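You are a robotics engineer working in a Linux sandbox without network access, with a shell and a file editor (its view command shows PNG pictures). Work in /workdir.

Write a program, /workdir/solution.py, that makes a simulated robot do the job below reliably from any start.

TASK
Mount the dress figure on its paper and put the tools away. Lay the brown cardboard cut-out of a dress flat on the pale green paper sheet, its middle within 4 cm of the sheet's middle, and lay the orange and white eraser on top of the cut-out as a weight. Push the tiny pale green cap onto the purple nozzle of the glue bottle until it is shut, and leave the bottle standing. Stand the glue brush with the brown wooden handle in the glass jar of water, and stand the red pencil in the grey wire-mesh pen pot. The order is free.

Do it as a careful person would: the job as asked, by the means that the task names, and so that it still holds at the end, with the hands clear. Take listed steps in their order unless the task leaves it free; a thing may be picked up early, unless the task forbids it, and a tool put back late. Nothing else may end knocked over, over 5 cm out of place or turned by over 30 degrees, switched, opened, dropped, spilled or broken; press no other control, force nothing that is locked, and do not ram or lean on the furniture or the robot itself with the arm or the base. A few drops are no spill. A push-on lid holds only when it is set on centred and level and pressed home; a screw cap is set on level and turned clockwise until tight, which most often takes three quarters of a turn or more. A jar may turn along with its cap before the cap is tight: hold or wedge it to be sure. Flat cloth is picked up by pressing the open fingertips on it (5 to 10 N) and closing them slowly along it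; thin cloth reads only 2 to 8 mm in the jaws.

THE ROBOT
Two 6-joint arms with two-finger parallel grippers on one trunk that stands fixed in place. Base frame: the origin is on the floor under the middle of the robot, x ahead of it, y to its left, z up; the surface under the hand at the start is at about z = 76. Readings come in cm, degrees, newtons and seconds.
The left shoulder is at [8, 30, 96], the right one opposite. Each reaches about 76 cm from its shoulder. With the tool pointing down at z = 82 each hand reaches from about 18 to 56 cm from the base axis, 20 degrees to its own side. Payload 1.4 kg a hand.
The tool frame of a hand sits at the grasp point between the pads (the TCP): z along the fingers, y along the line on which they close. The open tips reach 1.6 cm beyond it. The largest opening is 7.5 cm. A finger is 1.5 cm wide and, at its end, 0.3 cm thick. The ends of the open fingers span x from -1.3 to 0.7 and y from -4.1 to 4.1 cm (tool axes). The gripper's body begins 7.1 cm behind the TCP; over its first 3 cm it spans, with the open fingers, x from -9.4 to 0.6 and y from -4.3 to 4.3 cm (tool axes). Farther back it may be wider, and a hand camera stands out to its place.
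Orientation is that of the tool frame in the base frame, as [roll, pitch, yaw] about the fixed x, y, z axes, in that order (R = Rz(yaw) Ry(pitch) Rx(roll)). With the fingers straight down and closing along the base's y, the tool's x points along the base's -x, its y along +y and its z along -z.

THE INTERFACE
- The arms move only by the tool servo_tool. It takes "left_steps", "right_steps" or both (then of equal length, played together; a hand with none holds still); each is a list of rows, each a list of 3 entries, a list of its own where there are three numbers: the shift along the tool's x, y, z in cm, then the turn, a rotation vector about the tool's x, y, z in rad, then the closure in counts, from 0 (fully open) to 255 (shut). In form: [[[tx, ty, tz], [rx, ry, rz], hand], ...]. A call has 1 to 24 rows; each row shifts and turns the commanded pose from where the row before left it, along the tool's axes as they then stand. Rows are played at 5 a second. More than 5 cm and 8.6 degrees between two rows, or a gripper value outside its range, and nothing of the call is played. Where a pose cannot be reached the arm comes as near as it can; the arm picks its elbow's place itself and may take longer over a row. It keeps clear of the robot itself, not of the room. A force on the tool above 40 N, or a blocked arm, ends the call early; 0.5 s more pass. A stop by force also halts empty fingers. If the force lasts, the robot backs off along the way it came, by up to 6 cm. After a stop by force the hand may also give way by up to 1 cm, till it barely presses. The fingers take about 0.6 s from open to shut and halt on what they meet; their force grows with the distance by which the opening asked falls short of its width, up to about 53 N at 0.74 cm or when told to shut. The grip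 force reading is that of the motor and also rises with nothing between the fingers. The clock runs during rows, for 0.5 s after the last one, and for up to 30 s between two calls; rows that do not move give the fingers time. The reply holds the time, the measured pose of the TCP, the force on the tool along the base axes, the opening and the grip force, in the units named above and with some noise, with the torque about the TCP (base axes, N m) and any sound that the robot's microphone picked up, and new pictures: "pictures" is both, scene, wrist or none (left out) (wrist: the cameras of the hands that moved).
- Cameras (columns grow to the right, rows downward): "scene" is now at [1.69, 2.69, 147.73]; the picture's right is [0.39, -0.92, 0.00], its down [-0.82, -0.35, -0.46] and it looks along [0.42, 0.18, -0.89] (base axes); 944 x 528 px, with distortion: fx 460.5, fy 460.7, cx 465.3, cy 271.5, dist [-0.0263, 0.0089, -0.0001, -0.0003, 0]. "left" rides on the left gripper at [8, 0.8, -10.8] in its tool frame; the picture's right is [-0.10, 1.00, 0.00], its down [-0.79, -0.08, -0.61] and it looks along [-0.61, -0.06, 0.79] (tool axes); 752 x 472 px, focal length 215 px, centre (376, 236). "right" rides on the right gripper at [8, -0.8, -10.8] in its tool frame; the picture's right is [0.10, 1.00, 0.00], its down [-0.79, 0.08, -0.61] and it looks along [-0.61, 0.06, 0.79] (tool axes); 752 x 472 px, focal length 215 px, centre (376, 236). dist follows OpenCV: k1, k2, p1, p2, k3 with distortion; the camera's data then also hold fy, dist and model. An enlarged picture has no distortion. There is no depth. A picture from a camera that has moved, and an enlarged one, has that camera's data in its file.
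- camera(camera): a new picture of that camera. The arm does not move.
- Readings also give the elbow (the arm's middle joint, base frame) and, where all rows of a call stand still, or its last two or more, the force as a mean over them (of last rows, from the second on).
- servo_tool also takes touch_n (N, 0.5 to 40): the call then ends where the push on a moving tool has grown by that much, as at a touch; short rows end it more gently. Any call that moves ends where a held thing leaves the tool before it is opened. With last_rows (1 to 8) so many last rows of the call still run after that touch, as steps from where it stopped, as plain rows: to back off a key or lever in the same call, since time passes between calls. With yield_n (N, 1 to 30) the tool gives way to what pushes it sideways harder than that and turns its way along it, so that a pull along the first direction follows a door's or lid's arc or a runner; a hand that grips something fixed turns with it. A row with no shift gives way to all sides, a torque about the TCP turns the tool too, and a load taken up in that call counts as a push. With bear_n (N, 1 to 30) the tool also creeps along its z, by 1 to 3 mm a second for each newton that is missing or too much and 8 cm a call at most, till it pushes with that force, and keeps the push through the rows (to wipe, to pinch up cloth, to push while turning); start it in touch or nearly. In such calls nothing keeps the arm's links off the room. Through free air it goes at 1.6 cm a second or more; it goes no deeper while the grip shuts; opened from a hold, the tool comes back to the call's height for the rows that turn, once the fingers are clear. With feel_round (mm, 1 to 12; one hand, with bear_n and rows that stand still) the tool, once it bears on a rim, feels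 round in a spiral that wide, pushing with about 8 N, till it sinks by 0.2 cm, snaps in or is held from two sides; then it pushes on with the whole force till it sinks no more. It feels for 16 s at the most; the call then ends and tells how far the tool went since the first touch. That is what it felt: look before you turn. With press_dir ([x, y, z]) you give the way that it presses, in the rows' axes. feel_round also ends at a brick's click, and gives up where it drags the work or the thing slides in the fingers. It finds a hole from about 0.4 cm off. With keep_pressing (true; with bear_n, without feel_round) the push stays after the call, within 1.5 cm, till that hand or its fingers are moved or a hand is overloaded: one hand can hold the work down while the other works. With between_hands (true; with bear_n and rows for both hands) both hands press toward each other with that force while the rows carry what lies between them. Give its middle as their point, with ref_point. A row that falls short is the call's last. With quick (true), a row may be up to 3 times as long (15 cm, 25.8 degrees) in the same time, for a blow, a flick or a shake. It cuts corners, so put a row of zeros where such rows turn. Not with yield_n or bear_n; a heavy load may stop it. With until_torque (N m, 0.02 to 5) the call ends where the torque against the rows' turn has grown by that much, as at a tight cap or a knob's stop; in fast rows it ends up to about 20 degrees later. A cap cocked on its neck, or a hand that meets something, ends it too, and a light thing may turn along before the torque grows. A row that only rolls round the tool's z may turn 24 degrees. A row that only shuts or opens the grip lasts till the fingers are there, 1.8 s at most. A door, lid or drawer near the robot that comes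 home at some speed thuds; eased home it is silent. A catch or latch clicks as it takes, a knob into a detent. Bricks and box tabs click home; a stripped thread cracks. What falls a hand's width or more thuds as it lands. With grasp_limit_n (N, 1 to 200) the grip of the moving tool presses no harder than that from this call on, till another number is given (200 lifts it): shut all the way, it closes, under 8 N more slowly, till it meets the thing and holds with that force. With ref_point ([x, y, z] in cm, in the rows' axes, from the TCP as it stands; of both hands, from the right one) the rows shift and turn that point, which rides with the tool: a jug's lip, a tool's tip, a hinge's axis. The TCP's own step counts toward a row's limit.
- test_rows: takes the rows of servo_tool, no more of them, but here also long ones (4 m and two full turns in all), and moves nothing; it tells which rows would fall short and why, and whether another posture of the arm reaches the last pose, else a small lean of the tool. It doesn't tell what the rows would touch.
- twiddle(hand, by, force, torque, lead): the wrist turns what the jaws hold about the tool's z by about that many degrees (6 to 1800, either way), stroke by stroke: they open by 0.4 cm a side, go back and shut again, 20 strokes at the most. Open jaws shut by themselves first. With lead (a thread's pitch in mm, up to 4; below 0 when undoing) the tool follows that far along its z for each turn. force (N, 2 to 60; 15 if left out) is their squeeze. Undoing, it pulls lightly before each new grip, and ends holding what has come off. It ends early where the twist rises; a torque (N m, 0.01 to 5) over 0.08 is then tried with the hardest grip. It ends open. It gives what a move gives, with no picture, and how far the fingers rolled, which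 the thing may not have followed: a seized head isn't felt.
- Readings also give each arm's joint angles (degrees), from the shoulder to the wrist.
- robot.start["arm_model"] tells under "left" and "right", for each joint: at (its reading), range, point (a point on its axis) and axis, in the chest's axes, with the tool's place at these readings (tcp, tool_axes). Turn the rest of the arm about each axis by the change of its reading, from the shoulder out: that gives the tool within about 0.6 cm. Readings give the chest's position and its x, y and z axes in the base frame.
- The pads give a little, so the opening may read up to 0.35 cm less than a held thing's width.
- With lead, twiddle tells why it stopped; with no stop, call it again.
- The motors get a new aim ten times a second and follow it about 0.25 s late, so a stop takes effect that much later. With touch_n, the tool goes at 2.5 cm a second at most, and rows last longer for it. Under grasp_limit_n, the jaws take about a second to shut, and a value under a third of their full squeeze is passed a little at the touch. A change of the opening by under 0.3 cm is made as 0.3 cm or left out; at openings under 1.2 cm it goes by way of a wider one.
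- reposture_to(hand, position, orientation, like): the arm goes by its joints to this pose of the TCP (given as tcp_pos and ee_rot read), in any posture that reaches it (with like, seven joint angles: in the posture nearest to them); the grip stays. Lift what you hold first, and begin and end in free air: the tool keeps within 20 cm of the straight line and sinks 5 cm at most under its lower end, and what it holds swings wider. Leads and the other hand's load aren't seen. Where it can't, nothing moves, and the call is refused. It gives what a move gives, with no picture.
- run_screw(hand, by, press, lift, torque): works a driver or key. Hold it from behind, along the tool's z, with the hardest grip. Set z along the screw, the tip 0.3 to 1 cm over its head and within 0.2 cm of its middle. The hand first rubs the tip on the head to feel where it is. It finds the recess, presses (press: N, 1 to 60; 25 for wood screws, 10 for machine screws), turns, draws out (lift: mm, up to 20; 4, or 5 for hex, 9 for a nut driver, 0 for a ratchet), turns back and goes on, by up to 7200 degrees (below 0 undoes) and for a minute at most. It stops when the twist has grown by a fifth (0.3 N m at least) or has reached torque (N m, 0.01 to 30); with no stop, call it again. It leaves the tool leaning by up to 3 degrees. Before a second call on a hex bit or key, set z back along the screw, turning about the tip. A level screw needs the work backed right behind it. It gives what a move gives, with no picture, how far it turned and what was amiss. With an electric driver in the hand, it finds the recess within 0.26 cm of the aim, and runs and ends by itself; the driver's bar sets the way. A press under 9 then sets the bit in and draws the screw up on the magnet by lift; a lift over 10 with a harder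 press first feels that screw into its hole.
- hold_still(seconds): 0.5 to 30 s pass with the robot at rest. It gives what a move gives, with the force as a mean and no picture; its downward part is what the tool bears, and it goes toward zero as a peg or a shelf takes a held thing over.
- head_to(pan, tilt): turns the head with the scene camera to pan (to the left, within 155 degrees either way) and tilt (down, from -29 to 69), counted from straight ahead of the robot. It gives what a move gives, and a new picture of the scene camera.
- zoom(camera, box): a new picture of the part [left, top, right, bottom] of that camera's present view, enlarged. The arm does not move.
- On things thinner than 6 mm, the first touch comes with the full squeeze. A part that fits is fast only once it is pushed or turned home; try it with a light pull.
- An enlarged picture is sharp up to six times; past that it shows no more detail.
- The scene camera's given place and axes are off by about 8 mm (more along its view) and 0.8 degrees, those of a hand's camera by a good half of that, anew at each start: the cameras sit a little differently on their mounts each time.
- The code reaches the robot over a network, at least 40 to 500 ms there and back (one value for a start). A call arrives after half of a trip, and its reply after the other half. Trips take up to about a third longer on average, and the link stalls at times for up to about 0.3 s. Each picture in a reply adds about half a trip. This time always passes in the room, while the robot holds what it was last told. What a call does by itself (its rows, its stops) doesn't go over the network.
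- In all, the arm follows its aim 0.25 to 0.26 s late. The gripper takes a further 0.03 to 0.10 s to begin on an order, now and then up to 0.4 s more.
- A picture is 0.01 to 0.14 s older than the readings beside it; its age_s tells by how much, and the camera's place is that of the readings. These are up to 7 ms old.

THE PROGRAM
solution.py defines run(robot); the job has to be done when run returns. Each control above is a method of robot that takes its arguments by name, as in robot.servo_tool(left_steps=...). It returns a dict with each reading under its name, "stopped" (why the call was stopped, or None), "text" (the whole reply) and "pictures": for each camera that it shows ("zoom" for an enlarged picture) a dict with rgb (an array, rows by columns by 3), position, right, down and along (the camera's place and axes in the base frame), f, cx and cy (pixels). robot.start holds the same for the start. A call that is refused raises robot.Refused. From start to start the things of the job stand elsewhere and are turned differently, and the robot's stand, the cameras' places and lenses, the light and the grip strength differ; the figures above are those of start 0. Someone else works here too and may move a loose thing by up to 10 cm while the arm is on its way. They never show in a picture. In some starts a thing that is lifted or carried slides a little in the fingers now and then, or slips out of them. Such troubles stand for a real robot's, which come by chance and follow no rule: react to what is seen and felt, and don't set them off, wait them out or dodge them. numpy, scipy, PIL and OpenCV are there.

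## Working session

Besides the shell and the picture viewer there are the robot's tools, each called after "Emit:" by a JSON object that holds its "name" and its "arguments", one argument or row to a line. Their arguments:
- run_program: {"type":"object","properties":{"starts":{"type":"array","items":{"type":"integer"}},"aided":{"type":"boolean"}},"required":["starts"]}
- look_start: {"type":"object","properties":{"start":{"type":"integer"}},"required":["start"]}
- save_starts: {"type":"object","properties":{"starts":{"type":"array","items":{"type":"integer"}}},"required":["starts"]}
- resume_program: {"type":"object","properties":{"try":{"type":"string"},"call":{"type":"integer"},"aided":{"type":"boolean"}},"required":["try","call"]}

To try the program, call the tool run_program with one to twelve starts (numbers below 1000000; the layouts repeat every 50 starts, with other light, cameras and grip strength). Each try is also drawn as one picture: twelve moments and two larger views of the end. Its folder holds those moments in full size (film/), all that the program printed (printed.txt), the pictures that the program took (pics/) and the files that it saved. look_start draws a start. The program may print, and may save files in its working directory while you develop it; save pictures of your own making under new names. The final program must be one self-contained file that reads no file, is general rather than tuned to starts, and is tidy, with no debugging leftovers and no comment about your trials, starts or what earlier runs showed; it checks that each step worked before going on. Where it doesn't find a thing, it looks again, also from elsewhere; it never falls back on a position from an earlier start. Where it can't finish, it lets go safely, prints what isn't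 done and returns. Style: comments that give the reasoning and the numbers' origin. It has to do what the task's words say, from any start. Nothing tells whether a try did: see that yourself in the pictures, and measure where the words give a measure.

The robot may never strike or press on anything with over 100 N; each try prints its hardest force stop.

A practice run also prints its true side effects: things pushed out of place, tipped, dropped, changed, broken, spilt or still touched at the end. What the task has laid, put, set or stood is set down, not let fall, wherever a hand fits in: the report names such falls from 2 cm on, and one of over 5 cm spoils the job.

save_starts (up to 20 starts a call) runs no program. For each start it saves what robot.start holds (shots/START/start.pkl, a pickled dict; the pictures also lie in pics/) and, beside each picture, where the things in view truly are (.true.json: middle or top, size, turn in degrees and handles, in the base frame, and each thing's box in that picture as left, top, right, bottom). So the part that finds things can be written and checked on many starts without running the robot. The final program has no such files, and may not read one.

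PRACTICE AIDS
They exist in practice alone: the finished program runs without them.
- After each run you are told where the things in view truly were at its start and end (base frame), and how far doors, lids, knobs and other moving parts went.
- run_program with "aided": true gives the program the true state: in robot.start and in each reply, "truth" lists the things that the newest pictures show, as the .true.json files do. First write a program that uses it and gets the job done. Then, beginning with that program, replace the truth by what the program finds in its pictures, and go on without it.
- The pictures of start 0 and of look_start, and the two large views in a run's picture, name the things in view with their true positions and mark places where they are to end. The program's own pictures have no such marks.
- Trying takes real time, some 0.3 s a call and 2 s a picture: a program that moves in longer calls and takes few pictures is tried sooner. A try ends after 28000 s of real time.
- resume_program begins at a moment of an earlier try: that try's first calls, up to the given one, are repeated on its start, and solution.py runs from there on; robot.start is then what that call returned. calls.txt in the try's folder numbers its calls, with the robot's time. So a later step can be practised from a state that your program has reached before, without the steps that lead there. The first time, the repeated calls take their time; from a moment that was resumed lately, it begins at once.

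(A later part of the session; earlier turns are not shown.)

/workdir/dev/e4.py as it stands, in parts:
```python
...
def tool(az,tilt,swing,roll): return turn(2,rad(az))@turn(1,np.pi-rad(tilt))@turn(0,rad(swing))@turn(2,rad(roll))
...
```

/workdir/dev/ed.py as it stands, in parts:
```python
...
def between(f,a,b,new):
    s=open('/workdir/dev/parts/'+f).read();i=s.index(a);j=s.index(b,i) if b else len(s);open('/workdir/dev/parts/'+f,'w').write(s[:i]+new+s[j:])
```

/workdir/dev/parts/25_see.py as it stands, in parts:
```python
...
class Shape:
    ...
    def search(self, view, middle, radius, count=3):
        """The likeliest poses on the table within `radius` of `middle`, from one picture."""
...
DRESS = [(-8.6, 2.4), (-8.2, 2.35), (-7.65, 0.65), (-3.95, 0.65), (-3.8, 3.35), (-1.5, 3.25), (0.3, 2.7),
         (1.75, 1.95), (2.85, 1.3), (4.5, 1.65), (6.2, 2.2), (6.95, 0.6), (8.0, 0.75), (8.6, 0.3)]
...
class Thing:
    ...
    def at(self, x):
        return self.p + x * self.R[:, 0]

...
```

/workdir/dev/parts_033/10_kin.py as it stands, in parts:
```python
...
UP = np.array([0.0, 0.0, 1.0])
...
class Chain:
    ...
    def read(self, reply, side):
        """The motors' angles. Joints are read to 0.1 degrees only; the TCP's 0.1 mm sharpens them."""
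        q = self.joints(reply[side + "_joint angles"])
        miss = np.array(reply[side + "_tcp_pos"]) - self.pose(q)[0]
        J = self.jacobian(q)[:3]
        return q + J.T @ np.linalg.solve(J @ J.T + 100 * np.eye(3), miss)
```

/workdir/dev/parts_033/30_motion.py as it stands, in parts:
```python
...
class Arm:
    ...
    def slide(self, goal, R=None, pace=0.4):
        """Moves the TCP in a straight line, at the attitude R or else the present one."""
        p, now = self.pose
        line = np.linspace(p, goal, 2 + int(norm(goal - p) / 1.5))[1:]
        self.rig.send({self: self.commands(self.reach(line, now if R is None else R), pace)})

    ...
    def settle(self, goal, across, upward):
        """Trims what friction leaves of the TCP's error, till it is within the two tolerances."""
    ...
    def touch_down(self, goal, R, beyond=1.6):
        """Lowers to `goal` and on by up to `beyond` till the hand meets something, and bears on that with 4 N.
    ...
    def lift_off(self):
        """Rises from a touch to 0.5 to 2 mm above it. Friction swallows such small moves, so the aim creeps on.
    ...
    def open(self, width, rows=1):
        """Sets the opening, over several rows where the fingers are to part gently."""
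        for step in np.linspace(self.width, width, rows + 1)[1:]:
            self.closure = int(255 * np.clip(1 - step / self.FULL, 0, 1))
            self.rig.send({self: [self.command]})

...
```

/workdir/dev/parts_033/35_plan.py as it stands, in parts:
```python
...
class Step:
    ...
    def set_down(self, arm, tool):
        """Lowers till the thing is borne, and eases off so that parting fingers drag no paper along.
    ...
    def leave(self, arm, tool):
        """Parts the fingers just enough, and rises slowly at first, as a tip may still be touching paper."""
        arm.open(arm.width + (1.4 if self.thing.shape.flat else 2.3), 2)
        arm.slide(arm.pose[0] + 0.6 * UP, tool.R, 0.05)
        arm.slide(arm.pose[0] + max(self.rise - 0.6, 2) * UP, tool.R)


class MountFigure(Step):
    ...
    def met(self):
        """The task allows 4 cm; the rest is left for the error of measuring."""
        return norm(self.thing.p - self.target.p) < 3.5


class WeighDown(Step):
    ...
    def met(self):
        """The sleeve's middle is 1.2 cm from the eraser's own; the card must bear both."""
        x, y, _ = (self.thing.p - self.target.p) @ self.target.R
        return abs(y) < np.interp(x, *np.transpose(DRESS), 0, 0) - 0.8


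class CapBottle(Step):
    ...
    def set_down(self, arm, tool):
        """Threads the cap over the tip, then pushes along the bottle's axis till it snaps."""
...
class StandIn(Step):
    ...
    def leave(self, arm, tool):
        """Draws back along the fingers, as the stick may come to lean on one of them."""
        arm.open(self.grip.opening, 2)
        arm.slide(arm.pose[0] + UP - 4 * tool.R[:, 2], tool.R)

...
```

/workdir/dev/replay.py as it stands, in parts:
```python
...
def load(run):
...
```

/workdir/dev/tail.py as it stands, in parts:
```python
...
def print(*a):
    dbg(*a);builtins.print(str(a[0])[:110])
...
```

```bash
cd /workdir; cat dev/parts/25_see.py; cat dev/tail.py; cat dev/judge.py; cat dev/ed.py
```

```text
# ---------------------------------------------------------------- finding things

class Edge:
    """Points on the border of a patch of one colour, with their outward normals.

    An edge that faces away from the camera is seen `rise` higher (the top of a side wall).
    `depth` is how far inward from each point the patch has its middle.
    """

    def __init__(self, colour, weight, points, normals, depth, rise=0.0):
        self.colour, self.weight, self.rise = colour, weight, rise
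        self.points, self.normals = np.float32(points), np.float32(normals)
        self.depth = np.float32(np.broadcast_to(depth, len(points)))


def slab(colour, profile, low, high, count):
    """The edge of a flat thing, symmetric about its x axis; `profile` lists (x, half width)."""
    half = np.array(profile, float)
    loop = np.vstack([half, half[::-1] * [1, -1], half[:1]])
    length = np.r_[0, np.cumsum(norm(np.diff(loop, axis=0)))]
    at = (np.arange(count) + 0.5) / count * length[-1]
    here, ahead = (np.column_stack([np.interp(s, length, c) for c in loop.T] + [np.full(count, low)])
                   for s in (at, at + 0.01))
    return Edge(colour, 1.0, here, unit(np.cross(UP, ahead - here)), half[:, 1].max() / 2, high - low)


def sleeve(colour, x, y, z):
    """The edges of a block's sleeve, by its half sizes. Its ends are open, so only their top edges show."""
    along, side = grid(np.linspace(-x, x, 17)[1::2], [-1, 1])
    across, way = grid(np.linspace(-y, y, 9)[1::2], [-1, 1])
    return [Edge(colour, 2, np.column_stack([along, y * side, 0 * side - z]), np.outer(side, [0, 1, 0]), y / 2, 2 * z),
            Edge(colour, 1, np.column_stack([x * way, across, 0 * way + z]), np.outer(way, [1, 0, 0]), y / 2)]


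def arc(colour, weight, x, radius, middle, half=80, count=7, outward=1, depth=9.0, lip=0.0):
    """Part of a circle round a thing's x axis; angles are degrees from the side facing the camera.

    `lip` leans the normals along the axis, so that the edge also shows from the side.
    """
    out = turn(0, rad(middle + np.linspace(-half, half, count))) @ UP
    return Edge(colour, weight, radius * out + [x, 0, 0], unit(outward * out + [lip, 0, 0]), min(radius, depth))


def flanks(colour, weight, profile, count):
    """The two side lines of a round thing; `profile` lists (x, radius)."""
    stations, radii = np.transpose(profile)
    x, side = grid(np.linspace(stations[0], stations[-1], 2 * count + 1)[1::2], [-1, 1])
    radius = np.interp(x, stations, radii)
    return Edge(colour, weight, np.column_stack([x, radius * side, 0 * x]), np.outer(side, [0, 1, 0]), radius)


def end(colour, weight, x, outward):
    return Edge(colour, weight, [[x, 0, 0]], [[outward, 0, 0]], 1.0)


def cap_edges(x):
    """The cap, a cone 2.3 cm long, with its open rim at x."""
    rim, top = (x, 0.75), (x + 2.3, 0.52)
    return [flanks("mint", 1, [rim, top], 4), arc("mint", 0.8, *rim, 0, lip=-0.7), arc("mint", 0.8, *top, 180, lip=0.7)]


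class Shape:
    """What a thing looks like. Its x axis is its long one; round things spin on it to face a camera.

    On the table it has the attitude `rest`, its origin `level` above the top, and looks the same again
    after a turn by `symmetry` (0: any turn). The first edge's colour shows `core` above its origin,
    or `ring` to one side of that where something may lie on it.
    `bulk` lists cylinders (from x, to x, radius) that hold it. A score of `sure` is a clear sighting.
    """

    def __init__(self, edges, bulk, sure, symmetry=0.0, flat=False, rest=np.eye(3), level=0.0,
                 core=0.0, ring=0.0, step=0.5):
        self.edges, self.bulk, self.sure, self.flat = edges, bulk, sure, flat
        self.symmetry, self.rest, self.level, self.step = symmetry, rest, level, step
        self.cores = core * UP + np.unique(ring * heading(rad(np.arange(0, 360, 45))), axis=0)
        self.reach = max(norm((edge.points @ rest.T)[:, :2]).max() for edge in edges)
        self.stick = not flat and self.reach > 6
        self.turns = np.arange(0, symmetry, min(1.3 * step / self.reach, 0.3)) if symmetry else np.zeros(1)
        self.slides = np.diag([1, 1, 1, 1, 1, 1 / self.reach])[[0, 1, 5] if symmetry else [0, 1]]

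    def score(self, view, p, R, gap):
        """For each pose, the share of the outline that shows as a step in colour (1: all of it)."""
        p = np.reshape(p, (-1, 3))
        eye, R = view.p - p, np.broadcast_to(R, (len(p), 3, 3))
        if not self.flat:
            side = unit(np.cross(eye, R[..., 0])) * np.copysign(1, np.sum(eye * R[..., 0], -1, keepdims=True))
            R = np.stack([R[..., 0], side, np.cross(R[..., 0], side)], -1)
        axes, origin = np.float32(inverse(R) @ view.R), np.float32(-eye @ view.R)[:, None]
        total = 0.0
        for edge in self.edges:
            points, normals = edge.points @ axes + origin, edge.normals @ axes
            if edge.rise:
                points += edge.rise * axes[:, 2:] * (np.sum(points * normals, -1, keepdims=True) > 0)
            pairs = np.stack([points - np.minimum(gap, edge.depth)[:, None] * normals, points + gap * normals])
            inner, outer = sample(view.colour(edge.colour), view.image(pairs), np.nan)
            step = np.nan_to_num(inner - outer)
            soft = 0.08 if edge.colour == "grey" else 0.4      # glass and mesh are faint
            # Of the sheet only a corner may show: then it is where it plainly is not that tells its long side.
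            missing = 0.7 * (inner < 0.2) if edge.colour == "sheet" else 0
            total = total + edge.weight * np.mean((1 + soft) * step / (np.abs(step) + soft) - missing, -1)
        return total / sum(edge.weight for edge in self.edges)

    def shaft_score(self, view, places):
        """The score of a held stick, which the arm's sag may put up to 0.6 cm to either side.

        One that points at the camera would fit any spot of its colour, and so does not count.
        """
        across = np.cross(unit(places.p - view.p), places.R[..., 0])
        scores = [self.score(view, places.p + off * unit(across), places.R, 0.4) - 0.2 * off**2
                  for off in np.linspace(-0.6, 0.6, 7)]
        return np.max(scores, 0) * ramp(norm(across), 0.1, 0.4)

    def search(self, view, middle, radius, count=3):
        """The likeliest poses on the table within `radius` of `middle`, from one picture."""
        x, y = grid(*[np.arange(-radius, radius, self.step)] * 2)
        p = np.column_stack([x + middle[0], y + middle[1], np.full(len(x), TABLE + self.level)])
        shown = np.any(sample(view.colour(self.edges[0].colour), view.project(p[:, None] + self.cores)) > 0.3, 1)
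        p, Rs = p[shown & (np.hypot(x, y) < radius)], turn(2, self.turns) @ self.rest
        scores = np.array([self.score(view, p, R, self.step) for R in Rs] if len(p) else [[]])
        found = []
        while len(found) < count and scores.size and scores.max() > min(0.25, 0.7 * self.sure):
            k, i = np.unravel_index(scores.argmax(), scores.shape)
            found.append((p[i], Rs[k]))
            scores[:, norm(p - p[i]) < 3] = 0
        return found

    def refine(self, views, p, R, moves, gaps):
        """Climbs the score over `moves` (rows of shift and turn for a step of 1 cm), ever finer."""
        steps = np.transpose(grid(*[[0, -1, 1]] * len(moves))) @ moves
        for gap in gaps:
            for size in (gap, gap / 2, gap / 4):
                for _ in range(5):
                    ps, Rs = p + size * steps[:, :3], rot(size * steps[:, 3:]) @ R
                    best = sum(self.score(view, ps, Rs, gap) for view in views).argmax()
                    p, R = ps[best], Rs[best]
                    if best == 0:
                        break
        return p, R


# Sizes in cm, measured on enlarged pictures.
UPRIGHT = turn(1, -np.pi / 2)
DRESS = [(-8.6, 2.4), (-8.2, 2.35), (-7.65, 0.65), (-3.95, 0.65), (-3.8, 3.35), (-1.5, 3.25), (0.3, 2.7),
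         (1.75, 1.95), (2.85, 1.3), (4.5, 1.65), (6.2, 2.2), (6.95, 0.6), (8.0, 0.75), (8.6, 0.3)]
SHEET = 14.75, 10.5                     # half its length and width
SEAT, TIP = 10.9, 12.8                  # the heights of the shut cap's rim and of the nozzle's tip
BOTTLE = [flanks("purple", 1, [(9.3, 1.12), (10.5, 1.1)], 3), arc("purple", 1, 9.3, 1.12, 0),
          flanks("label", 0.8, [(2, 1.95), (6, 1.95)], 4)]
BOTTLE_BULK = [(0, 8.5, 2.0), (8.5, 10.5, 1.2), (10.5, 13.1, 0.6)]
SHAPES = {
    "sheet": Shape([slab("sheet", [(-SHEET[0], SHEET[1]), SHEET], 0.1, 0.1, 80)], [], 0.25, np.pi, True,
                   ring=10.0, step=1.5),
    "cut-out": Shape([slab("brown", DRESS, 0.2, 0.3, 56)], [], 0.55, 2 * np.pi, True, core=0.3, step=0.6),
    # Only the orange sleeve stands out; the white end juts 2.3 cm from one of its ends.
    "eraser": Shape(sleeve("orange", 1.9, 1.1, 0.6), [(-4.2, 4.2, 1.0)], 0.5, np.pi, True,
                    level=0.6, core=0.6, step=0.4),
    "pencil": Shape([flanks("red", 1, [(-6.7, 0.39), (6.7, 0.39)], 12), end("red", 0.1, -6.7, -1),
                     end("red", 0.1, 6.7, 1)], [(-8.8, 8.8, 0.4)], 0.6, np.pi, level=0.4),
    "brush": Shape([flanks("brown", 1, [(-9.2, 0.2), (-1, 0.55), (2, 0.58), (4.8, 0.48)], 10),
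                    flanks("brown", 0.3, [(7.1, 0.85), (9.2, 0.9)], 2), end("brown", 0.1, -9.2, -1),
                    end("brown", 0.1, 4.8, 1), end("brown", 0.1, 7.1, -1), end("brown", 0.1, 9.2, 1)],
                   [(-9.2, 9.2, 0.7)], 0.65, 2 * np.pi, level=0.6),
    "cap": Shape(cap_edges(0), [(0, 2.3, 0.75)], 0.65, rest=UPRIGHT, core=1.2, step=0.3),
    "fallen cap": Shape(cap_edges(0), [(0, 2.3, 0.75)], 0.76, 2 * np.pi, rest=turn(1, 0.1), level=0.75, step=0.3),
    "bottle": Shape(BOTTLE + [arc("purple", 0.7, 10.5, 1.1, 180), flanks("purple", 0.5, [(11.6, 0.33), (12.8, 0.17)], 3)],
                    BOTTLE_BULK, 0.42, rest=UPRIGHT, core=10.0, step=0.4),
    "shut bottle": Shape(BOTTLE + cap_edges(SEAT), BOTTLE_BULK, 0.42, rest=UPRIGHT, core=10.2, ring=0.9, step=0.3),
    # The jar shows by the water in it, which stands 4.4 cm high, and by its rim.
    "jar": Shape([arc("grey", 1.5, 4.4, 3.2, 180, count=11), arc("grey", 0.7, 4.4, 3.2, 0, 50),
                  flanks("grey", 0.7, [(0.6, 3.3), (4.4, 3.3)], 4), arc("grey", 0.7, 0.4, 3.2, 0),
                  arc("grey", 1, 8.7, 3.3, 180, count=11, depth=0.2),
                  arc("grey", 0.7, 8.5, 2.9, 180, 60, outward=-1, depth=0.2)],
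                 [(0, 8.8, 3.5)], 0.47, rest=UPRIGHT, core=4.4, step=0.4),
    "pot": Shape([arc("grey", 1, 0.8, 4.1, 180), arc("grey", 1, 0.1, 4.15, 0),
                  flanks("grey", 1, [(1, 4.1), (9, 4.1)], 5), arc("grey", 1, 9.6, 4.15, 180, count=11, depth=0.2),
                  arc("grey", 1, 9.0, 3.8, 180, 60, outward=-1, depth=0.2),
                  arc("grey", 1, 9.4, 3.65, 0, 60, outward=-1, depth=0.2)],
                 [(0, 9.8, 4.1)], 0.5, rest=UPRIGHT, core=0.5, step=0.4),
}


class Thing:
    """A thing of the job, the shapes that it may take, and its shape and pose as last seen (None: lost)."""

    def __init__(self, *names):
        self.name, self.shapes = names[0], [SHAPES[name] for name in names]
        self.shape, self.p, self.R = self.shapes[0], None, None
        self.shown = np.inf             # its score in the head's picture when it was last found
        self.laid = False               # set down by a hand since it was last gripped, and not let fall
        self.vessel = None              # what it has been stood in
        self.fast = False               # snapped onto another thing, and so no longer followed

    @property
    def pose(self):
        return Poses(self.p, self.R)

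    @property
    def standing(self):
        return self.p is not None and self.shape.rest is UPRIGHT

    def at(self, x):
        return self.p + x * self.R[:, 0]

    def score(self, view):
        return self.shape.score(view, self.p, self.R, 0.5)[0]

import time,builtins,traceback
NAME={'sheet':'green paper sheet','cut-out':'cardboard dress cut-out','eraser':'eraser','pencil':'pencil','brush':'glue brush','cap':'glue bottle cap','bottle':'glue bottle','jar':'brush water jar','pot':'pen pot'}
_dbg=open('debug.txt','w');_rob=[]
def dbg(*a): builtins.print(len(_rob[0].log)-1,*a,file=_dbg,flush=True)
def print(*a):
    dbg(*a);builtins.print(str(a[0])[:110])
def _true(name):
    for n,k,x in _rob[0].log[::-1]:
        for t in x.get('truth',[]):
            if t['name']==NAME.get(name): return t['centre'],t.get('yaw'),t.get('tilt')
def _wrap(owner,name,after):
    f=getattr(owner,name) if owner else globals()[name]
    def g(*a,**k):
        r=f(*a,**k)
        try: after(r,*a)
        except Exception as e: dbg('dbgerr',name,e)
        return r
    setattr(owner,name,g) if owner else globals().__setitem__(name,g)
_last=[0]
_wrap(None,'best_fit',lambda r,*a:_last.append(f'{r[0]:.2f}/{r[1]:.2f} {r[2]}'))
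def _spot(r,s,t,v,*a):
    dbg('   spot',t.name+'*'*(t.shape is not t.shapes[0]),'hand' if len(v)==1 and v[0].arm else len(v),r,*_last[1:],_true(t.name));del _last[1:]
_wrap(Scout,'spot',_spot)
_wrap(Scout,'remains',lambda r,s,t,arm:dbg('   remains',t.name,round(float(r),2)))
def _slid(r,s,t,arm,h):
    if not t.shape.stick: return
    p,R=arm.pose;c=_true(t.name);n=r or h
    dbg('  SLID' if r else '  noslid',t.name,f'obsc {Space(arm,[],arm.width).obscurity(arm.q,h):.2f}',c and p+R@n.p-c[0],r and (r.p-h.p,round(float(np.degrees(rotvec(r.R@h.R.T))[1]))))
_wrap(Scout,'slid',_slid)
for _c in (CapBottle,StandIn): _wrap(_c,'set_down',lambda r,s,arm,tool:r or dbg('  NOT DOWN',s.thing.name,arm.pose[0]-tool.p))
_wrap(Scout,'measure',lambda r,s,t,arm:dbg('  measure',t.name,r))
_wrap(Step,'plan',lambda r,s,a:dbg(' plan',type(s).__name__,s.thing.name,round(float(r[0]),1),r[1] and r[1].side))
_wrap(None,'plan_rake',lambda r,s,*a:dbg(' drag',s.thing.name,round(float(r[0]),1),r[1] and r[1].side,r[1] and np.diff(tool_at(s.thing.pose,r[2]).p[[0,-1]],axis=0)))
_wrap(Arm,'lift_off',lambda r,s:dbg('  lift_off',s.pose[0]))
_wrap(Scout,'make_way',lambda r,s,sp,*a:dbg('  make_way',sp.arm.pose[0]))
def _held(tag):
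    def f(r,job,step,*a):
        _,arm,hold=job.held;p,R=arm.pose
        dbg(tag,step.thing.name,arm.side[0],f'tilt{np.degrees(np.arccos(-R[2,2])):.0f} w{arm.width}','bel',p+R@hold.p,'true',_true(step.thing.name),'tgt',step.target and (step.target.p,_true(step.target.name)))
    return f
_wrap(Job,'pick',_held('lifted'));_wrap(Job,'bring',_held('over'))
def run(robot):
    np.set_printoptions(suppress=True,precision=2,linewidth=200)
    robot=Rec(robot);_rob.append(robot)
    try: Job(robot).do()
    except Exception: builtins.print(traceback.format_exc()[-600:]);dbg(traceback.format_exc())
    import resource;dbg('peak MB',resource.getrusage(resource.RUSAGE_SELF).ru_maxrss>>10)
# usage: judge.py RUNPREFIX : last truths of aided logs
exec(open('/workdir/dev/t_plan.py').read().split("if __name__")[0])
for run in sorted(glob.glob(f'/workdir/runs/{sys.argv[1]}*')):
    log=pickle.load(open(run+'/log.pkl','rb'));T={};T0={};mv={}
    for n,k,r in log:
        for t in r.get('truth',[]):
            T[t['name']]=t;T0.setdefault(t['name'],t)
    if not T: print(run,'no truth');continue
    g=lambda n:T[NAME[n]];c=lambda n:np.array(g(n)['centre'])
    R=turn(2,rad(g('cut-out')['yaw']+90));e=(c('eraser')-c('cut-out'))@R;ey=(g('eraser')['yaw']-g('cut-out')['yaw']-90+90)%180-90
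    m=np.interp(e[0],*np.transpose(DRESS),0,0)-abs(e[1])
    snap=any('snap' in (r.get('heard') or '') for n,k,r in log);F=max(norm(np.array(r[s+'_wrist_force'])) for n,k,r in log for s in('left','right') if s+'_wrist_force' in r)
    mv={n:round(float(norm((c(n)-T0[NAME[n]]['centre'])[:2])),1) for n in('sheet','bottle','jar','pot')}
    print(run[14:],f"fig {norm((c('cut-out')-c('sheet'))[:2]):.1f} t{g('cut-out')['tilt']} er {e[:2].round(1)} y{ey:.0f} m{m:.1f} t{g('eraser')['tilt']} snap {snap}",*(f"{s} z{g(s)['foot_top_z']}" for s in('pencil','brush')),{k:v for k,v in mv.items() if v>.4},f'F{F:.0f}',[k for k in T if k not in NAME.values() and norm(np.array(T[k]['centre'])-T0[k]['centre'])>.5 and 'rose' not in k and 'star' not in k and 'heart' not in k])
def sub(f,a,b,n=1):
    s=open('/workdir/dev/parts/'+f).read();assert s.count(a)>=1,(f,a);open('/workdir/dev/parts/'+f,'w').write(s.replace(a,b) if n==0 else s.replace(a,b,n))
def between(f,a,b,new):
    s=open('/workdir/dev/parts/'+f).read();i=s.index(a);j=s.index(b,i) if b else len(s);open('/workdir/dev/parts/'+f,'w').write(s[:i]+new+s[j:])
```

```bash
cd /workdir; cat dev/parts/28_body.py; cat dev/rec.py; ls runs | tail -30; df -h . | tail -1
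```

```text
# ---------------------------------------------------------------- keeping clear

NO_LOAD = np.zeros((0, 4))


def hand_spheres(width):
    """Rows of centre and radius, in tool axes, that fill the hand at an opening.

    A finger is a plate that widens from 1.4 cm at its tip to 10 cm at the palm, and thickens
    from 0.3 to 2.4 cm. Behind the palm come the motor, and the camera on its boom.
    """
    spheres = []
    for z, r, back, count in ((1.35, 0.25, -0.7, 2), (0, 0.4, -2.1, 3), (-1.6, 0.65, -3.6, 3),
                              (-3.3, 0.9, -5.2, 4), (-5.2, 1.2, -8.6, 4)):
        spheres += [(x, side * (width / 2 + r), z, r) for x in np.linspace(0.65 - r, back, count) for side in (-1, 1)]
    spheres += [(x, y, -7.3, 1.4) for x in np.linspace(-0.6, -8.4, 4) for y in (-3, 0, 3)]
    return np.array(spheres + [(-4.4, 0, -11, 3.2), (-4.4, 0, -14.5, 3.2), (1, 0, -12.2, 1.5),
                               (5, 0, -12.2, 1.5), (8.8, 0, -11.9, 2.8)])


def arm_spheres(chain, q):
    """Centres and radii along the arm, from the wrist's motor back to the upper arm."""
    shoulder, elbow, wrist, pivot, link, _ = chain.skeleton(q)
    centres = [pivot - 5 * link[..., 0], pivot - 8 * link[..., 0], pivot]
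    centres += [wrist + (elbow - wrist) * t for t in (0, 0.2, 0.4, 0.6, 0.8, 1)]
    centres += [elbow + (shoulder - elbow) * 0.25]
    return np.stack(centres, -2), np.array([3.5, 3.5, 3.5, 4.5, 4, 4, 4, 4.5, 5.5, 4.5])


def load_spheres(shape, hold):
    """Spheres that fill a thing at the pose `hold`, or else that line its outline."""
    spheres = [(x, 0, 0, r) for low, high, r in shape.bulk for x in np.linspace(low + r, high - r, 2 + int((high - low) / 3))]
    spheres = np.array(spheres or [(*point, 0.4) for point in shape.edges[0].points[::3]])
    return np.column_stack([hold.p + spheres[:, :3] @ hold.R.T, spheres[:, 3]])


def outside(beyond):
    """The signed distance to a box or cylinder, from the distances beyond each pair of its faces."""
    return norm(np.maximum(beyond, 0)) + np.minimum(beyond.max(-1), 0)


class Space:
    """The room for an arm at one opening and with one load, among the given things."""

    FLOOR = TABLE + 15.0                # travel above this passes over the bottle, the tallest thing
    # The robot's plate, by middle and half size. On it stand the mast and the arms' bases.
    PLATE = np.array([[0.0, 0.0, np.mean(PLATE_LEVELS)], [EDGE, 43.2, np.ptp(PLATE_LEVELS) / 2]])
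    EXITS = list(itertools.product([5, 10], rad([0, 55, -55])))     # ways out from under it: shift ahead, and yaw
    POSTS = [(np.array([0.0, 0.0, 116.0]), UP, 30.0, 3.5), (np.array([6.0, 30.0, 92.0]), UP, 7.0, 5.5),
             (np.array([6.0, -30.0, 92.0]), UP, 7.0, 5.5)]

    def __init__(self, arm, things, width, load=NO_LOAD, floor=FLOOR):
        self.arm, self.chain, self.floor = arm, arm.chain, floor
        self.hand, self.loaded = np.vstack([hand_spheres(width), load]), len(load)
        self.cylinders = self.POSTS + [(thing.at((low + high) / 2), thing.R[:, 0], (high - low) / 2, r)
                                       for thing in things if thing.p is not None for low, high, r in thing.shape.bulk]

    def spheres(self, q):
        """Centres and radii: of the hand, of its load, and of the arm."""
        p, R = self.chain.pose(q)
        links, radii = arm_spheres(self.chain, q)
        return np.concatenate([p[..., None, :] + self.hand[:, :3] @ inverse(R), links], -2), np.r_[self.hand[:, 3], radii]

    def hidden(self, q, points):
        """For each posture, the share of the points that the arm, with 1 cm to spare, hides from the head."""
        (centres, radii), eye = Space(self.arm, [], 1.0).spheres(q), self.arm.rig.eye
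        return covered(unit(points - eye), centres - eye, radii + 1.0).mean(-1)

    def obscurity(self, q, hold):
        """How badly the head sees the long end of a held stick: 0 if it sees all of it, and from the side."""
        (p, R), axis = self.chain.pose(q), hold.R[:, 0] * np.sign(hold.p @ hold.R[:, 0])
        points = p[..., None, :] + (hold.p + np.outer([-2, 0.5, 3, 5.5, 8], axis)) @ inverse(R)
        side = np.abs(np.sum(unit(p - self.arm.rig.eye) * R[..., 1], -1))
        return self.hidden(q, points) + 0.5 * ramp(side, 0.4, 0.05)

    def gaps(self, q):
        """For each posture: the least gap to anything, and the height of the lowest point."""
        points, radii = self.spheres(q)
        (hand, links), link_radii = np.split(points, [len(self.hand)], -2), radii[len(self.hand):]
        gap = outside(np.abs(points - self.PLATE[0]) - self.PLATE[1])
        for middle, axis, half, radius in self.cylinders:
            along = (points - middle) @ axis
            out = np.stack([np.abs(along) - half, norm(points - middle - along[..., None] * axis) - radius], -1)
            gap = np.minimum(gap, outside(out))
        # The fingers' ends and the load may meet the table; the hand may not meet its own arm.
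        height = points[..., 2] - TABLE
        raised = np.r_[self.hand[:len(self.hand) - self.loaded, 2] < -3, [False] * self.loaded, link_radii > 0]
        gap = np.minimum(gap, np.where(raised, height, 99)) - radii
        free = (self.hand[:, 2] > -6) | (self.hand[:, 0] > 4)
        own = norm(hand[..., free, None, :] - links[..., None, 4:, :]) - self.hand[free, 3, None] - link_radii[4:]
        return np.minimum(gap.min(-1), own.min((-1, -2))), (points[..., 2] - radii).min(-1)

    def slack(self, q):
        """Degrees to the nearest joint limit; the arm follows badly within 14 of a straight elbow."""
        low = np.maximum(self.chain.low, [-9, -9, rad(14) - self.chain.bend, -9, -9, -9])
        motors = q - self.arm.offset
        return np.nan_to_num(np.degrees(np.minimum(motors - low, self.chain.high - motors)).min(-1), nan=-99)

    def strain(self, q):
        """A cost for each posture: it grows near limits and obstacles, and is infinite at them.

        A tightly folded arm costs too, as it is too stiff to touch things lightly.
        """
        slack = self.slack(q)
        cost, usable = np.full(slack.shape, np.inf), slack > 2
        gap = self.gaps(q[usable])[0]
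        tight = 3 * ramp(gap, 3, 0.5) ** 2 + 4 * ramp(gap, 0.5, 0)
        cost[usable] = np.where(gap > 0, 2 * ramp(slack[usable], 14, 2) ** 2 + tight, np.inf)
        return cost + 3 * np.nan_to_num(ramp(q[..., 2], rad(128), rad(155))) ** 2

    def route(self, start, goal, margin=1.0):
        """Joint waypoints that keep clear, if they can by `margin`, and do their travel above the floor level.

        The shortest way is sought in a graph of both ends, raised copies of them and a few high postures.
        """
        nodes = [start, goal]
        for q in (start, goal):
            p, R = self.chain.pose(q)
            inward = unit((self.chain.base - p) * [1, 1, 0])
            nodes += [self.chain.solve(p + side + up * UP, R) for up in (0, 5, 10, 15, 22)
                      for side in (0 * UP, 4 * inward, 10 * inward, [5, 0, 0])][1:]
            if p[0] < EDGE + 15:
                nodes += [self.chain.solve(p + [ahead, 0, up], turn(2, yaw) @ R)
                          for ahead, yaw in self.EXITS for up in (0, 15)]
            nodes += [np.r_[q[0], rad([shoulder, 70, 60]), share * q[4:]] for shoulder in (5, 25) for share in (0, 1)]
        nodes = np.array(nodes)
        nodes = np.vstack([nodes[:2], nodes[2:][np.isfinite(self.strain(nodes[2:]))]])
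        # An end that is tight or low already must not bar every way from it.
        gaps, lowest = self.gaps(nodes[:2])
        needed, ground = min(margin, gaps.min() - 0.2), min(TABLE + 2.0, lowest.min() - 0.3)
        first, second = np.triu_indices(len(nodes), 1)
        q = np.linspace(nodes[first], nodes[second], 7)
        gap, low = np.stack([self.gaps(stage) for stage in q], 1)       # stage by stage, to spare memory
        steps = np.diff(self.chain.pose(q)[0], axis=0)
        turning = np.abs(q[1] - q[0]).max(-1)
        danger = 6 * ramp(low, self.floor, (self.floor + TABLE) / 2) + 6 * ramp(gap, 4, 0.5) ** 2
        lengths = (norm(steps) + 10 * turning + (danger[1:] + danger[:-1]) / 2 * (norm(steps[..., :2]) + 10 * turning))
        graph = np.zeros((len(nodes),) * 2)
        graph[first, second] = np.where((gap.min(0) > needed) & (low.min(0) > ground), 3 + lengths.sum(0), 0)
        while True:
            before = dijkstra(graph, directed=False, indices=1, return_predecessors=True)[1]
            if before[0] < 0 and needed > 0.1:
                return self.route(start, goal, 0.1)
            if before[0] < 0:
                raise Trouble("there is no clear way")
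            way = [0]
            while way[-1] != 1:
                way.append(before[way[-1]])
            gap, low = self.gaps(np.linspace(nodes[way[:-1]], nodes[way[1:]], 40))
            blocked = np.flatnonzero((gap.min(0) <= needed) | (low.min(0) <= ground))
            if len(blocked) == 0:
                return nodes[way[1:]]
            for k in blocked:
                graph[way[k], way[k + 1]] = graph[way[k + 1], way[k]] = 0
import pickle
class Rec:
    def __init__(s,r): s.r=r;s.start=r.start;s.log=[];s.Refused=r.Refused;s.f=open('log.pkl','wb');s.f.write(b']');s.add('start',{},r.start)
    def add(s,n,k,o):
        s.f.write(pickle.dumps((n,k,o),3)[:-1]+b'a.');s.f.flush();s.f.seek(-1,1);s.log.append((n,k,{'truth':o.get('truth',[])}))
    def __getattr__(s,n):
        def f(**k):
            o=getattr(s.r,n)(**k);s.add(n,k,o);return o
        return f
031_start349
031_start368
032_start386
032_start387
032_start388
032_start404
032_start408
032_start419
032_start427
032_start429
032_start433
032_start442
032_start446
032_start448
033_start314
033_start347
033_start388
033_start427
033_start429
033_start442
034_start450
034_start451
034_start452
034_start453
034_start454
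034_start455
034_start456
034_start457
034_start458
034_start459
/dev/vda        252G   14G   68G  18% /
```

```bash
cd /workdir; python3 - <<'E'
import glob,re,numpy as np
for name in('cut-out','eraser'):
    rows=[]
    for f in sorted(glob.glob('runs/03[1-4]*/debug.txt')):
        for l in open(f):
            m=re.search(r'over '+name+r' (\w) tilt(\d+) w([\d.]+) bel \[(.*?)\] true \(\[(.*?)\], (.*?), (.*?)\) tgt (.*)',l)
            if m and 'None' not in m[8][:6]:
                b=np.array(m[4].split(),float);t=np.array(m[5].split(','),float)
                rows.append((t[2]-b[2],float(m[7]),int(m[2]),f[5:17]))
    d=np.array([r[:3] for r in rows]);print(name,len(d),'dz mean/sd/min/max',d[:,0].mean().round(2),d[:,0].std().round(2),d[:,0].min().round(2),d[:,0].max().round(2))
    print(' tilts',np.sort(d[:,1]))
    print([(round(r[0],2),r[1],r[2],r[3]) for r in rows if abs(r[0]-d[:,0].mean())>.3])
E
python3 - <<'E'
import pickle
log=pickle.load(open('/workdir/runs/034_start452/log.pkl','rb'))
for n,k,r in log[::-1]:
    if r.get('truth'):
        for t in r['truth']:
            if t['name'] in('eraser','cardboard dress cut-out','green paper sheet'): print(t)
        break
for t in log[0][2]['truth']:
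    if t['name'] in('eraser','cardboard dress cut-out','green paper sheet'): print(t)
E
```

```text
cut-out 38 dz mean/sd/min/max 0.04 0.11 -0.26 0.21
 tilts [0. 0. 0. 0. 0. 0. 0. 0. 0. 0. 0. 0. 0. 0. 0. 0. 0. 0. 0. 1. 1. 1. 1. 1.
 1. 1. 1. 1. 1. 1. 1. 1. 1. 2. 2. 2. 4. 6.]
[]
eraser 37 dz mean/sd/min/max 0.04 0.21 -0.37 0.38
 tilts [0. 0. 0. 0. 1. 1. 1. 1. 1. 1. 1. 1. 1. 1. 1. 1. 1. 1. 1. 1. 1. 2. 2. 2.
 3. 3. 3. 3. 3. 3. 4. 4. 4. 7. 8. 8. 8.]
[(np.float64(-0.37), 1.0, 1, '031_start339'), (np.float64(-0.35), 7.0, 30, '031_start345'), (np.float64(0.35), 1.0, 22, '031_start348'), (np.float64(0.38), 1.0, 9, '032_start386'), (np.float64(0.35), 2.0, 20, '032_start448'), (np.float64(-0.32), 3.0, 20, '033_start427'), (np.float64(-0.28), 3.0, 40, '034_start450'), (np.float64(-0.26), 1.0, 20, '034_start456')]
{'name': 'cardboard dress cut-out', 'centre': [23.4, -7.4, 76.2], 'size': [6.7, 17.2, 0.3], 'yaw': -9.0, 'tilt': 0, 'foot_top_z': [76.0, 76.4]}
{'name': 'green paper sheet', 'centre': [23.3, -6.9, 76.1], 'corners': [[34.3, -21.2, 77.4], [33.4, 8.3, 76.1], [12.4, 7.7, 76.1], [13.3, -21.9, 77.0]], 'top_z': 77.4, 'own_corners': [[12.4, 7.7, 76.1], [13.3, -21.9, 77.0], [34.3, -21.2, 77.4], [33.4, 8.3, 76.1]], 'lies_open': 1.0}
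{'name': 'eraser', 'centre': [23.5, -9.5, 76.9], 'size': [6.2, 2.2, 1.2], 'yaw': -80.0, 'tilt': 0, 'foot_top_z': [76.4, 77.5]}
{'name': 'cardboard dress cut-out', 'centre': [40.2, -10.6, 76.2], 'size': [6.7, 17.2, 0.3], 'yaw': -4.0, 'tilt': 0, 'foot_top_z': [76.0, 76.3]}
{'name': 'green paper sheet', 'centre': [24.0, -7.0, 76.2], 'corners': [[34.9, -21.3, 77.4], [34.1, 8.1, 76.1], [13.1, 7.6, 76.1], [13.9, -22.0, 77.0]], 'top_z': 77.4, 'own_corners': [[13.1, 7.6, 76.1], [13.9, -22.0, 77.0], [34.9, -21.3, 77.4], [34.1, 8.1, 76.1]], 'lies_open': 1.0}
{'name': 'eraser', 'centre': [55.2, -9.2, 76.6], 'size': [6.2, 2.2, 1.2], 'yaw': -154.0, 'tilt': 0, 'foot_top_z': [76.0, 77.2]}
```

```bash
cd /workdir; grep -H "over cut-out" runs/03[1-4]*/debug.txt | grep -E ", [2-9]\) tgt|453" | cut -c1-260; grep -n "" runs/034_start453/debug.txt | sed -n 10,40p | cut -c1-220
```

```text
runs/031_start347/debug.txt:33 over cut-out r tilt1 w3.04 bel [ 29.22 -11.9   79.94] true ([28.9, -12.1, 79.9], -90.0, 2) tgt (array([ 29.19, -11.84,  76.  ]), ([29.0, -12.0, 76.2], None, None))
runs/032_start429/debug.txt:56 over cut-out r tilt10 w1.22 bel [ 13.35 -21.91  78.38] true ([15.2, -22.0, 78.2], 111.0, 2) tgt (array([ 10.81, -21.88,  76.  ]), ([12.0, -21.9, 76.2], None, None))
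runs/033_start314/debug.txt:32 over cut-out r tilt1 w1.21 bel [ 33.34 -12.03  79.87] true ([33.8, -12.0, 79.8], -70.0, 2) tgt (array([ 33.5 , -12.03,  76.  ]), ([34.0, -12.0, 76.2], None, None))
runs/033_start427/debug.txt:39 over cut-out r tilt1 w3.06 bel [41.98  0.03 80.04] true ([42.1, 0.4, 80.0], -150.0, 2) tgt None
runs/033_start427/debug.txt:66 over cut-out r tilt10 w1.21 bel [ 16.86 -25.65  78.36] true ([17.6, -25.5, 78.1], 111.0, 6) tgt (array([ 15.53, -25.41,  76.  ]), ([15.6, -25.4, 76.2], None, None))
runs/033_start442/debug.txt:31 over cut-out r tilt10 w1.22 bel [34.21 -6.7  80.03] true ([33.9, -7.3, 79.8], -51.0, 4) tgt (array([34.25, -6.78, 76.  ]), ([34.0, -7.0, 76.2], None, None))
runs/034_start453/debug.txt:31 over cut-out r tilt10 w3.03 bel [ 23.09 -17.56  79.99] true ([24.4, -16.7, 80.1], 150.0, 0) tgt (array([ 23.09, -17.66,  76.  ]), ([24.0, -17.0, 76.2], None, None))
runs/034_start453/debug.txt:132 over cut-out r tilt0 w3.09 bel [ 29.88 -11.93  79.86] true ([30.8, -11.4, 80.2], -150.0, 4) tgt None
runs/034_start453/debug.txt:198 over cut-out r tilt10 w3.03 bel [33.87  0.1  80.13] true ([35.2, 1.0, 80.0], 150.0, 1) tgt None
10:21  plan MountFigure cut-out 0.7 right
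11:24    spot cut-out hand True 0.98/0.97 [ 46.85 -21.61  76.  ] ([48.1, -21.2, 76.2], 75.0, 0)
12:24   measure cut-out True
13:29 lifted cut-out r tilt10 w3.06 bel [ 46.63 -21.6   80.1 ] true ([48.2, -21.2, 80.1], 75.0, 1) tgt (array([ 23.09, -17.66,  76.  ]), ([24.0, -17.0, 76.2], None, None))
14:31    remains sheet 0.99
15:31   measure sheet True
16:31 over cut-out r tilt10 w3.03 bel [ 23.09 -17.56  79.99] true ([24.4, -16.7, 80.1], 150.0, 0) tgt (array([ 23.09, -17.66,  76.  ]), ([24.0, -17.0, 76.2], None, None))
17:36   lift_off [ 21.65 -19.88  78.03]
18:37    remains sheet 0.02
19:40    remains sheet 0.06
20:40   measure sheet False
21:41   make_way [ 31.08 -13.6   96.77]
22:42    spot sheet 1 False -0.29/-0.41 [ 27.78 -17.47  76.  ] ([34.1, -6.1, 97.9], None, None)
23:42 Looking again: the sheet is not where it was
24:86 Looking again: stopped in row 5 (right hand): the held thing left the tool; the commanded pose is now the measured one
25:95    spot sheet 1 True 0.27/0.23 [ 31.09 -11.62  76.  ] ([34.8, -6.4, 77.9], None, None)
26:95    spot cap 1 True 0.76/0.57 [27.68  9.97 76.  ] 0.58/0.51 [34.84 -5.06 76.75] ([28.0, 5.0, 77.1], -90.0, 0)
27:113    spot cut-out 11 True 0.73/0.54 [ 33.35 -11.34  76.  ] ([34.2, -10.5, 76.3], 152.0, 2)
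28:113  plan MountFigure cut-out 2.0 right
29:117    spot cut-out hand True 0.77/0.75 [ 33.16 -10.96  76.  ] ([34.2, -10.5, 76.3], 152.0, 2)
30:117   measure cut-out True
31:122   lift_off [ 31.52 -13.67  77.89]
32:124 lifted cut-out r tilt0 w3.13 bel [ 33.11 -10.93  80.1 ] true ([34.2, -10.2, 80.4], 152.0, 3) tgt (array([ 31.09, -11.62,  76.  ]), ([34.4, -6.3, 80.8], None, None))
33:127    remains sheet nan
34:127   measure sheet False
35:128   make_way [ 37.44  -4.56 102.01]
36:129    spot sheet 1 False -0.34/-0.28 [ 48.72 -15.28  76.  ] ([41.3, -12.6, 99.0], None, None)
37:129 Looking again: the sheet is not where it was
38:132 over cut-out r tilt0 w3.09 bel [ 29.88 -11.93  79.86] true ([30.8, -11.4, 80.2], -150.0, 4) tgt None
39:138   lift_off [ 31.24 -14.83  77.78]
40:145    spot pot 1 False 0.25/0.26 [47.22 -2.08 76.  ] ([48.1, -1.4, 80.9], 6.0, 0)
```

```bash
cd /workdir; cp -r dev/parts dev/parts_034; python3 - <<'E'
exec(open('dev/ed.py').read())
between('35_plan.py','''    def set_down(self, arm, tool):
        """Lowers till the thing is borne''','''    def leave(self, arm, tool):
        """Parts the fingers''','''    def set_down(self, arm, tool):
        """Lowers the thing till it is borne, eases off, and tells if it has come down to its place.

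        Pressed onto paper it would ruck that up, so there it stops just short: heights are right to about 2 mm.
        """
        arm.slide(tool.p + 0.8 * UP, tool.R, 0.3)
        if self.thing.shape.flat and self.target:
            arm.slide(tool.p + 0.35 * UP, tool.R, 0.1)
            arm.settle(tool.p + 0.35 * UP, 0.5, 0.15)
        else:
            arm.touch_down(tool.p, tool.R)
            arm.lift_off()
        return True

''')
between('35_plan.py','''    def met(self):
        """The sleeve's middle''','''

class CapBottle''','''    def met(self):
        """The eraser's own middle, 1.2 cm to either side of its sleeve's, must be well within the skirt or the stem."""
        x, y, _ = np.transpose((self.thing.at(np.array([[-1.2], [1.2]])) - self.target.p) @ self.target.R)
        return np.all(np.abs(y) < np.interp(x, *np.transpose([(-6, 0)] + DRESS[4:]), 0, 0) - 0.5)
''')
E
sed -n '/^class WeighDown/,/^class CapBottle/p' dev/parts/35_plan.py; sh dev/build.sh
```

```text
class WeighDown(Step):
    text = "lay the eraser on the cut-out"
    height = 0.9

    def __init__(self, thing, mounting, things):
        super().__init__(thing, mounting.thing, things)
        self.mounting = mounting

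    def ready(self):
        return super().ready() and self.mounting.done()

    def places(self):
        """On the skirt, the figure's broadest part, and best along the figure."""
        yaw, x = grid(YAWS, [-0.9, -2.0, -2.8, 0.2])
        p = self.target.p + np.outer(x, self.target.R[:, 0]) + self.height * UP
        return Poses(p, turn(2, yaw) @ self.target.R, 0.7 * np.sin(yaw) ** 2 + 0.5 * np.abs(x + 0.9))

    def met(self):
        """The eraser's own middle, 1.2 cm to either side of its sleeve's, must be well within the skirt or the stem."""
        x, y, _ = np.transpose((self.thing.at(np.array([[-1.2], [1.2]])) - self.target.p) @ self.target.R)
        return np.all(np.abs(y) < np.interp(x, *np.transpose([(-6, 0)] + DRESS[4:]), 0, 0) - 0.5)


class CapBottle(Step):
```

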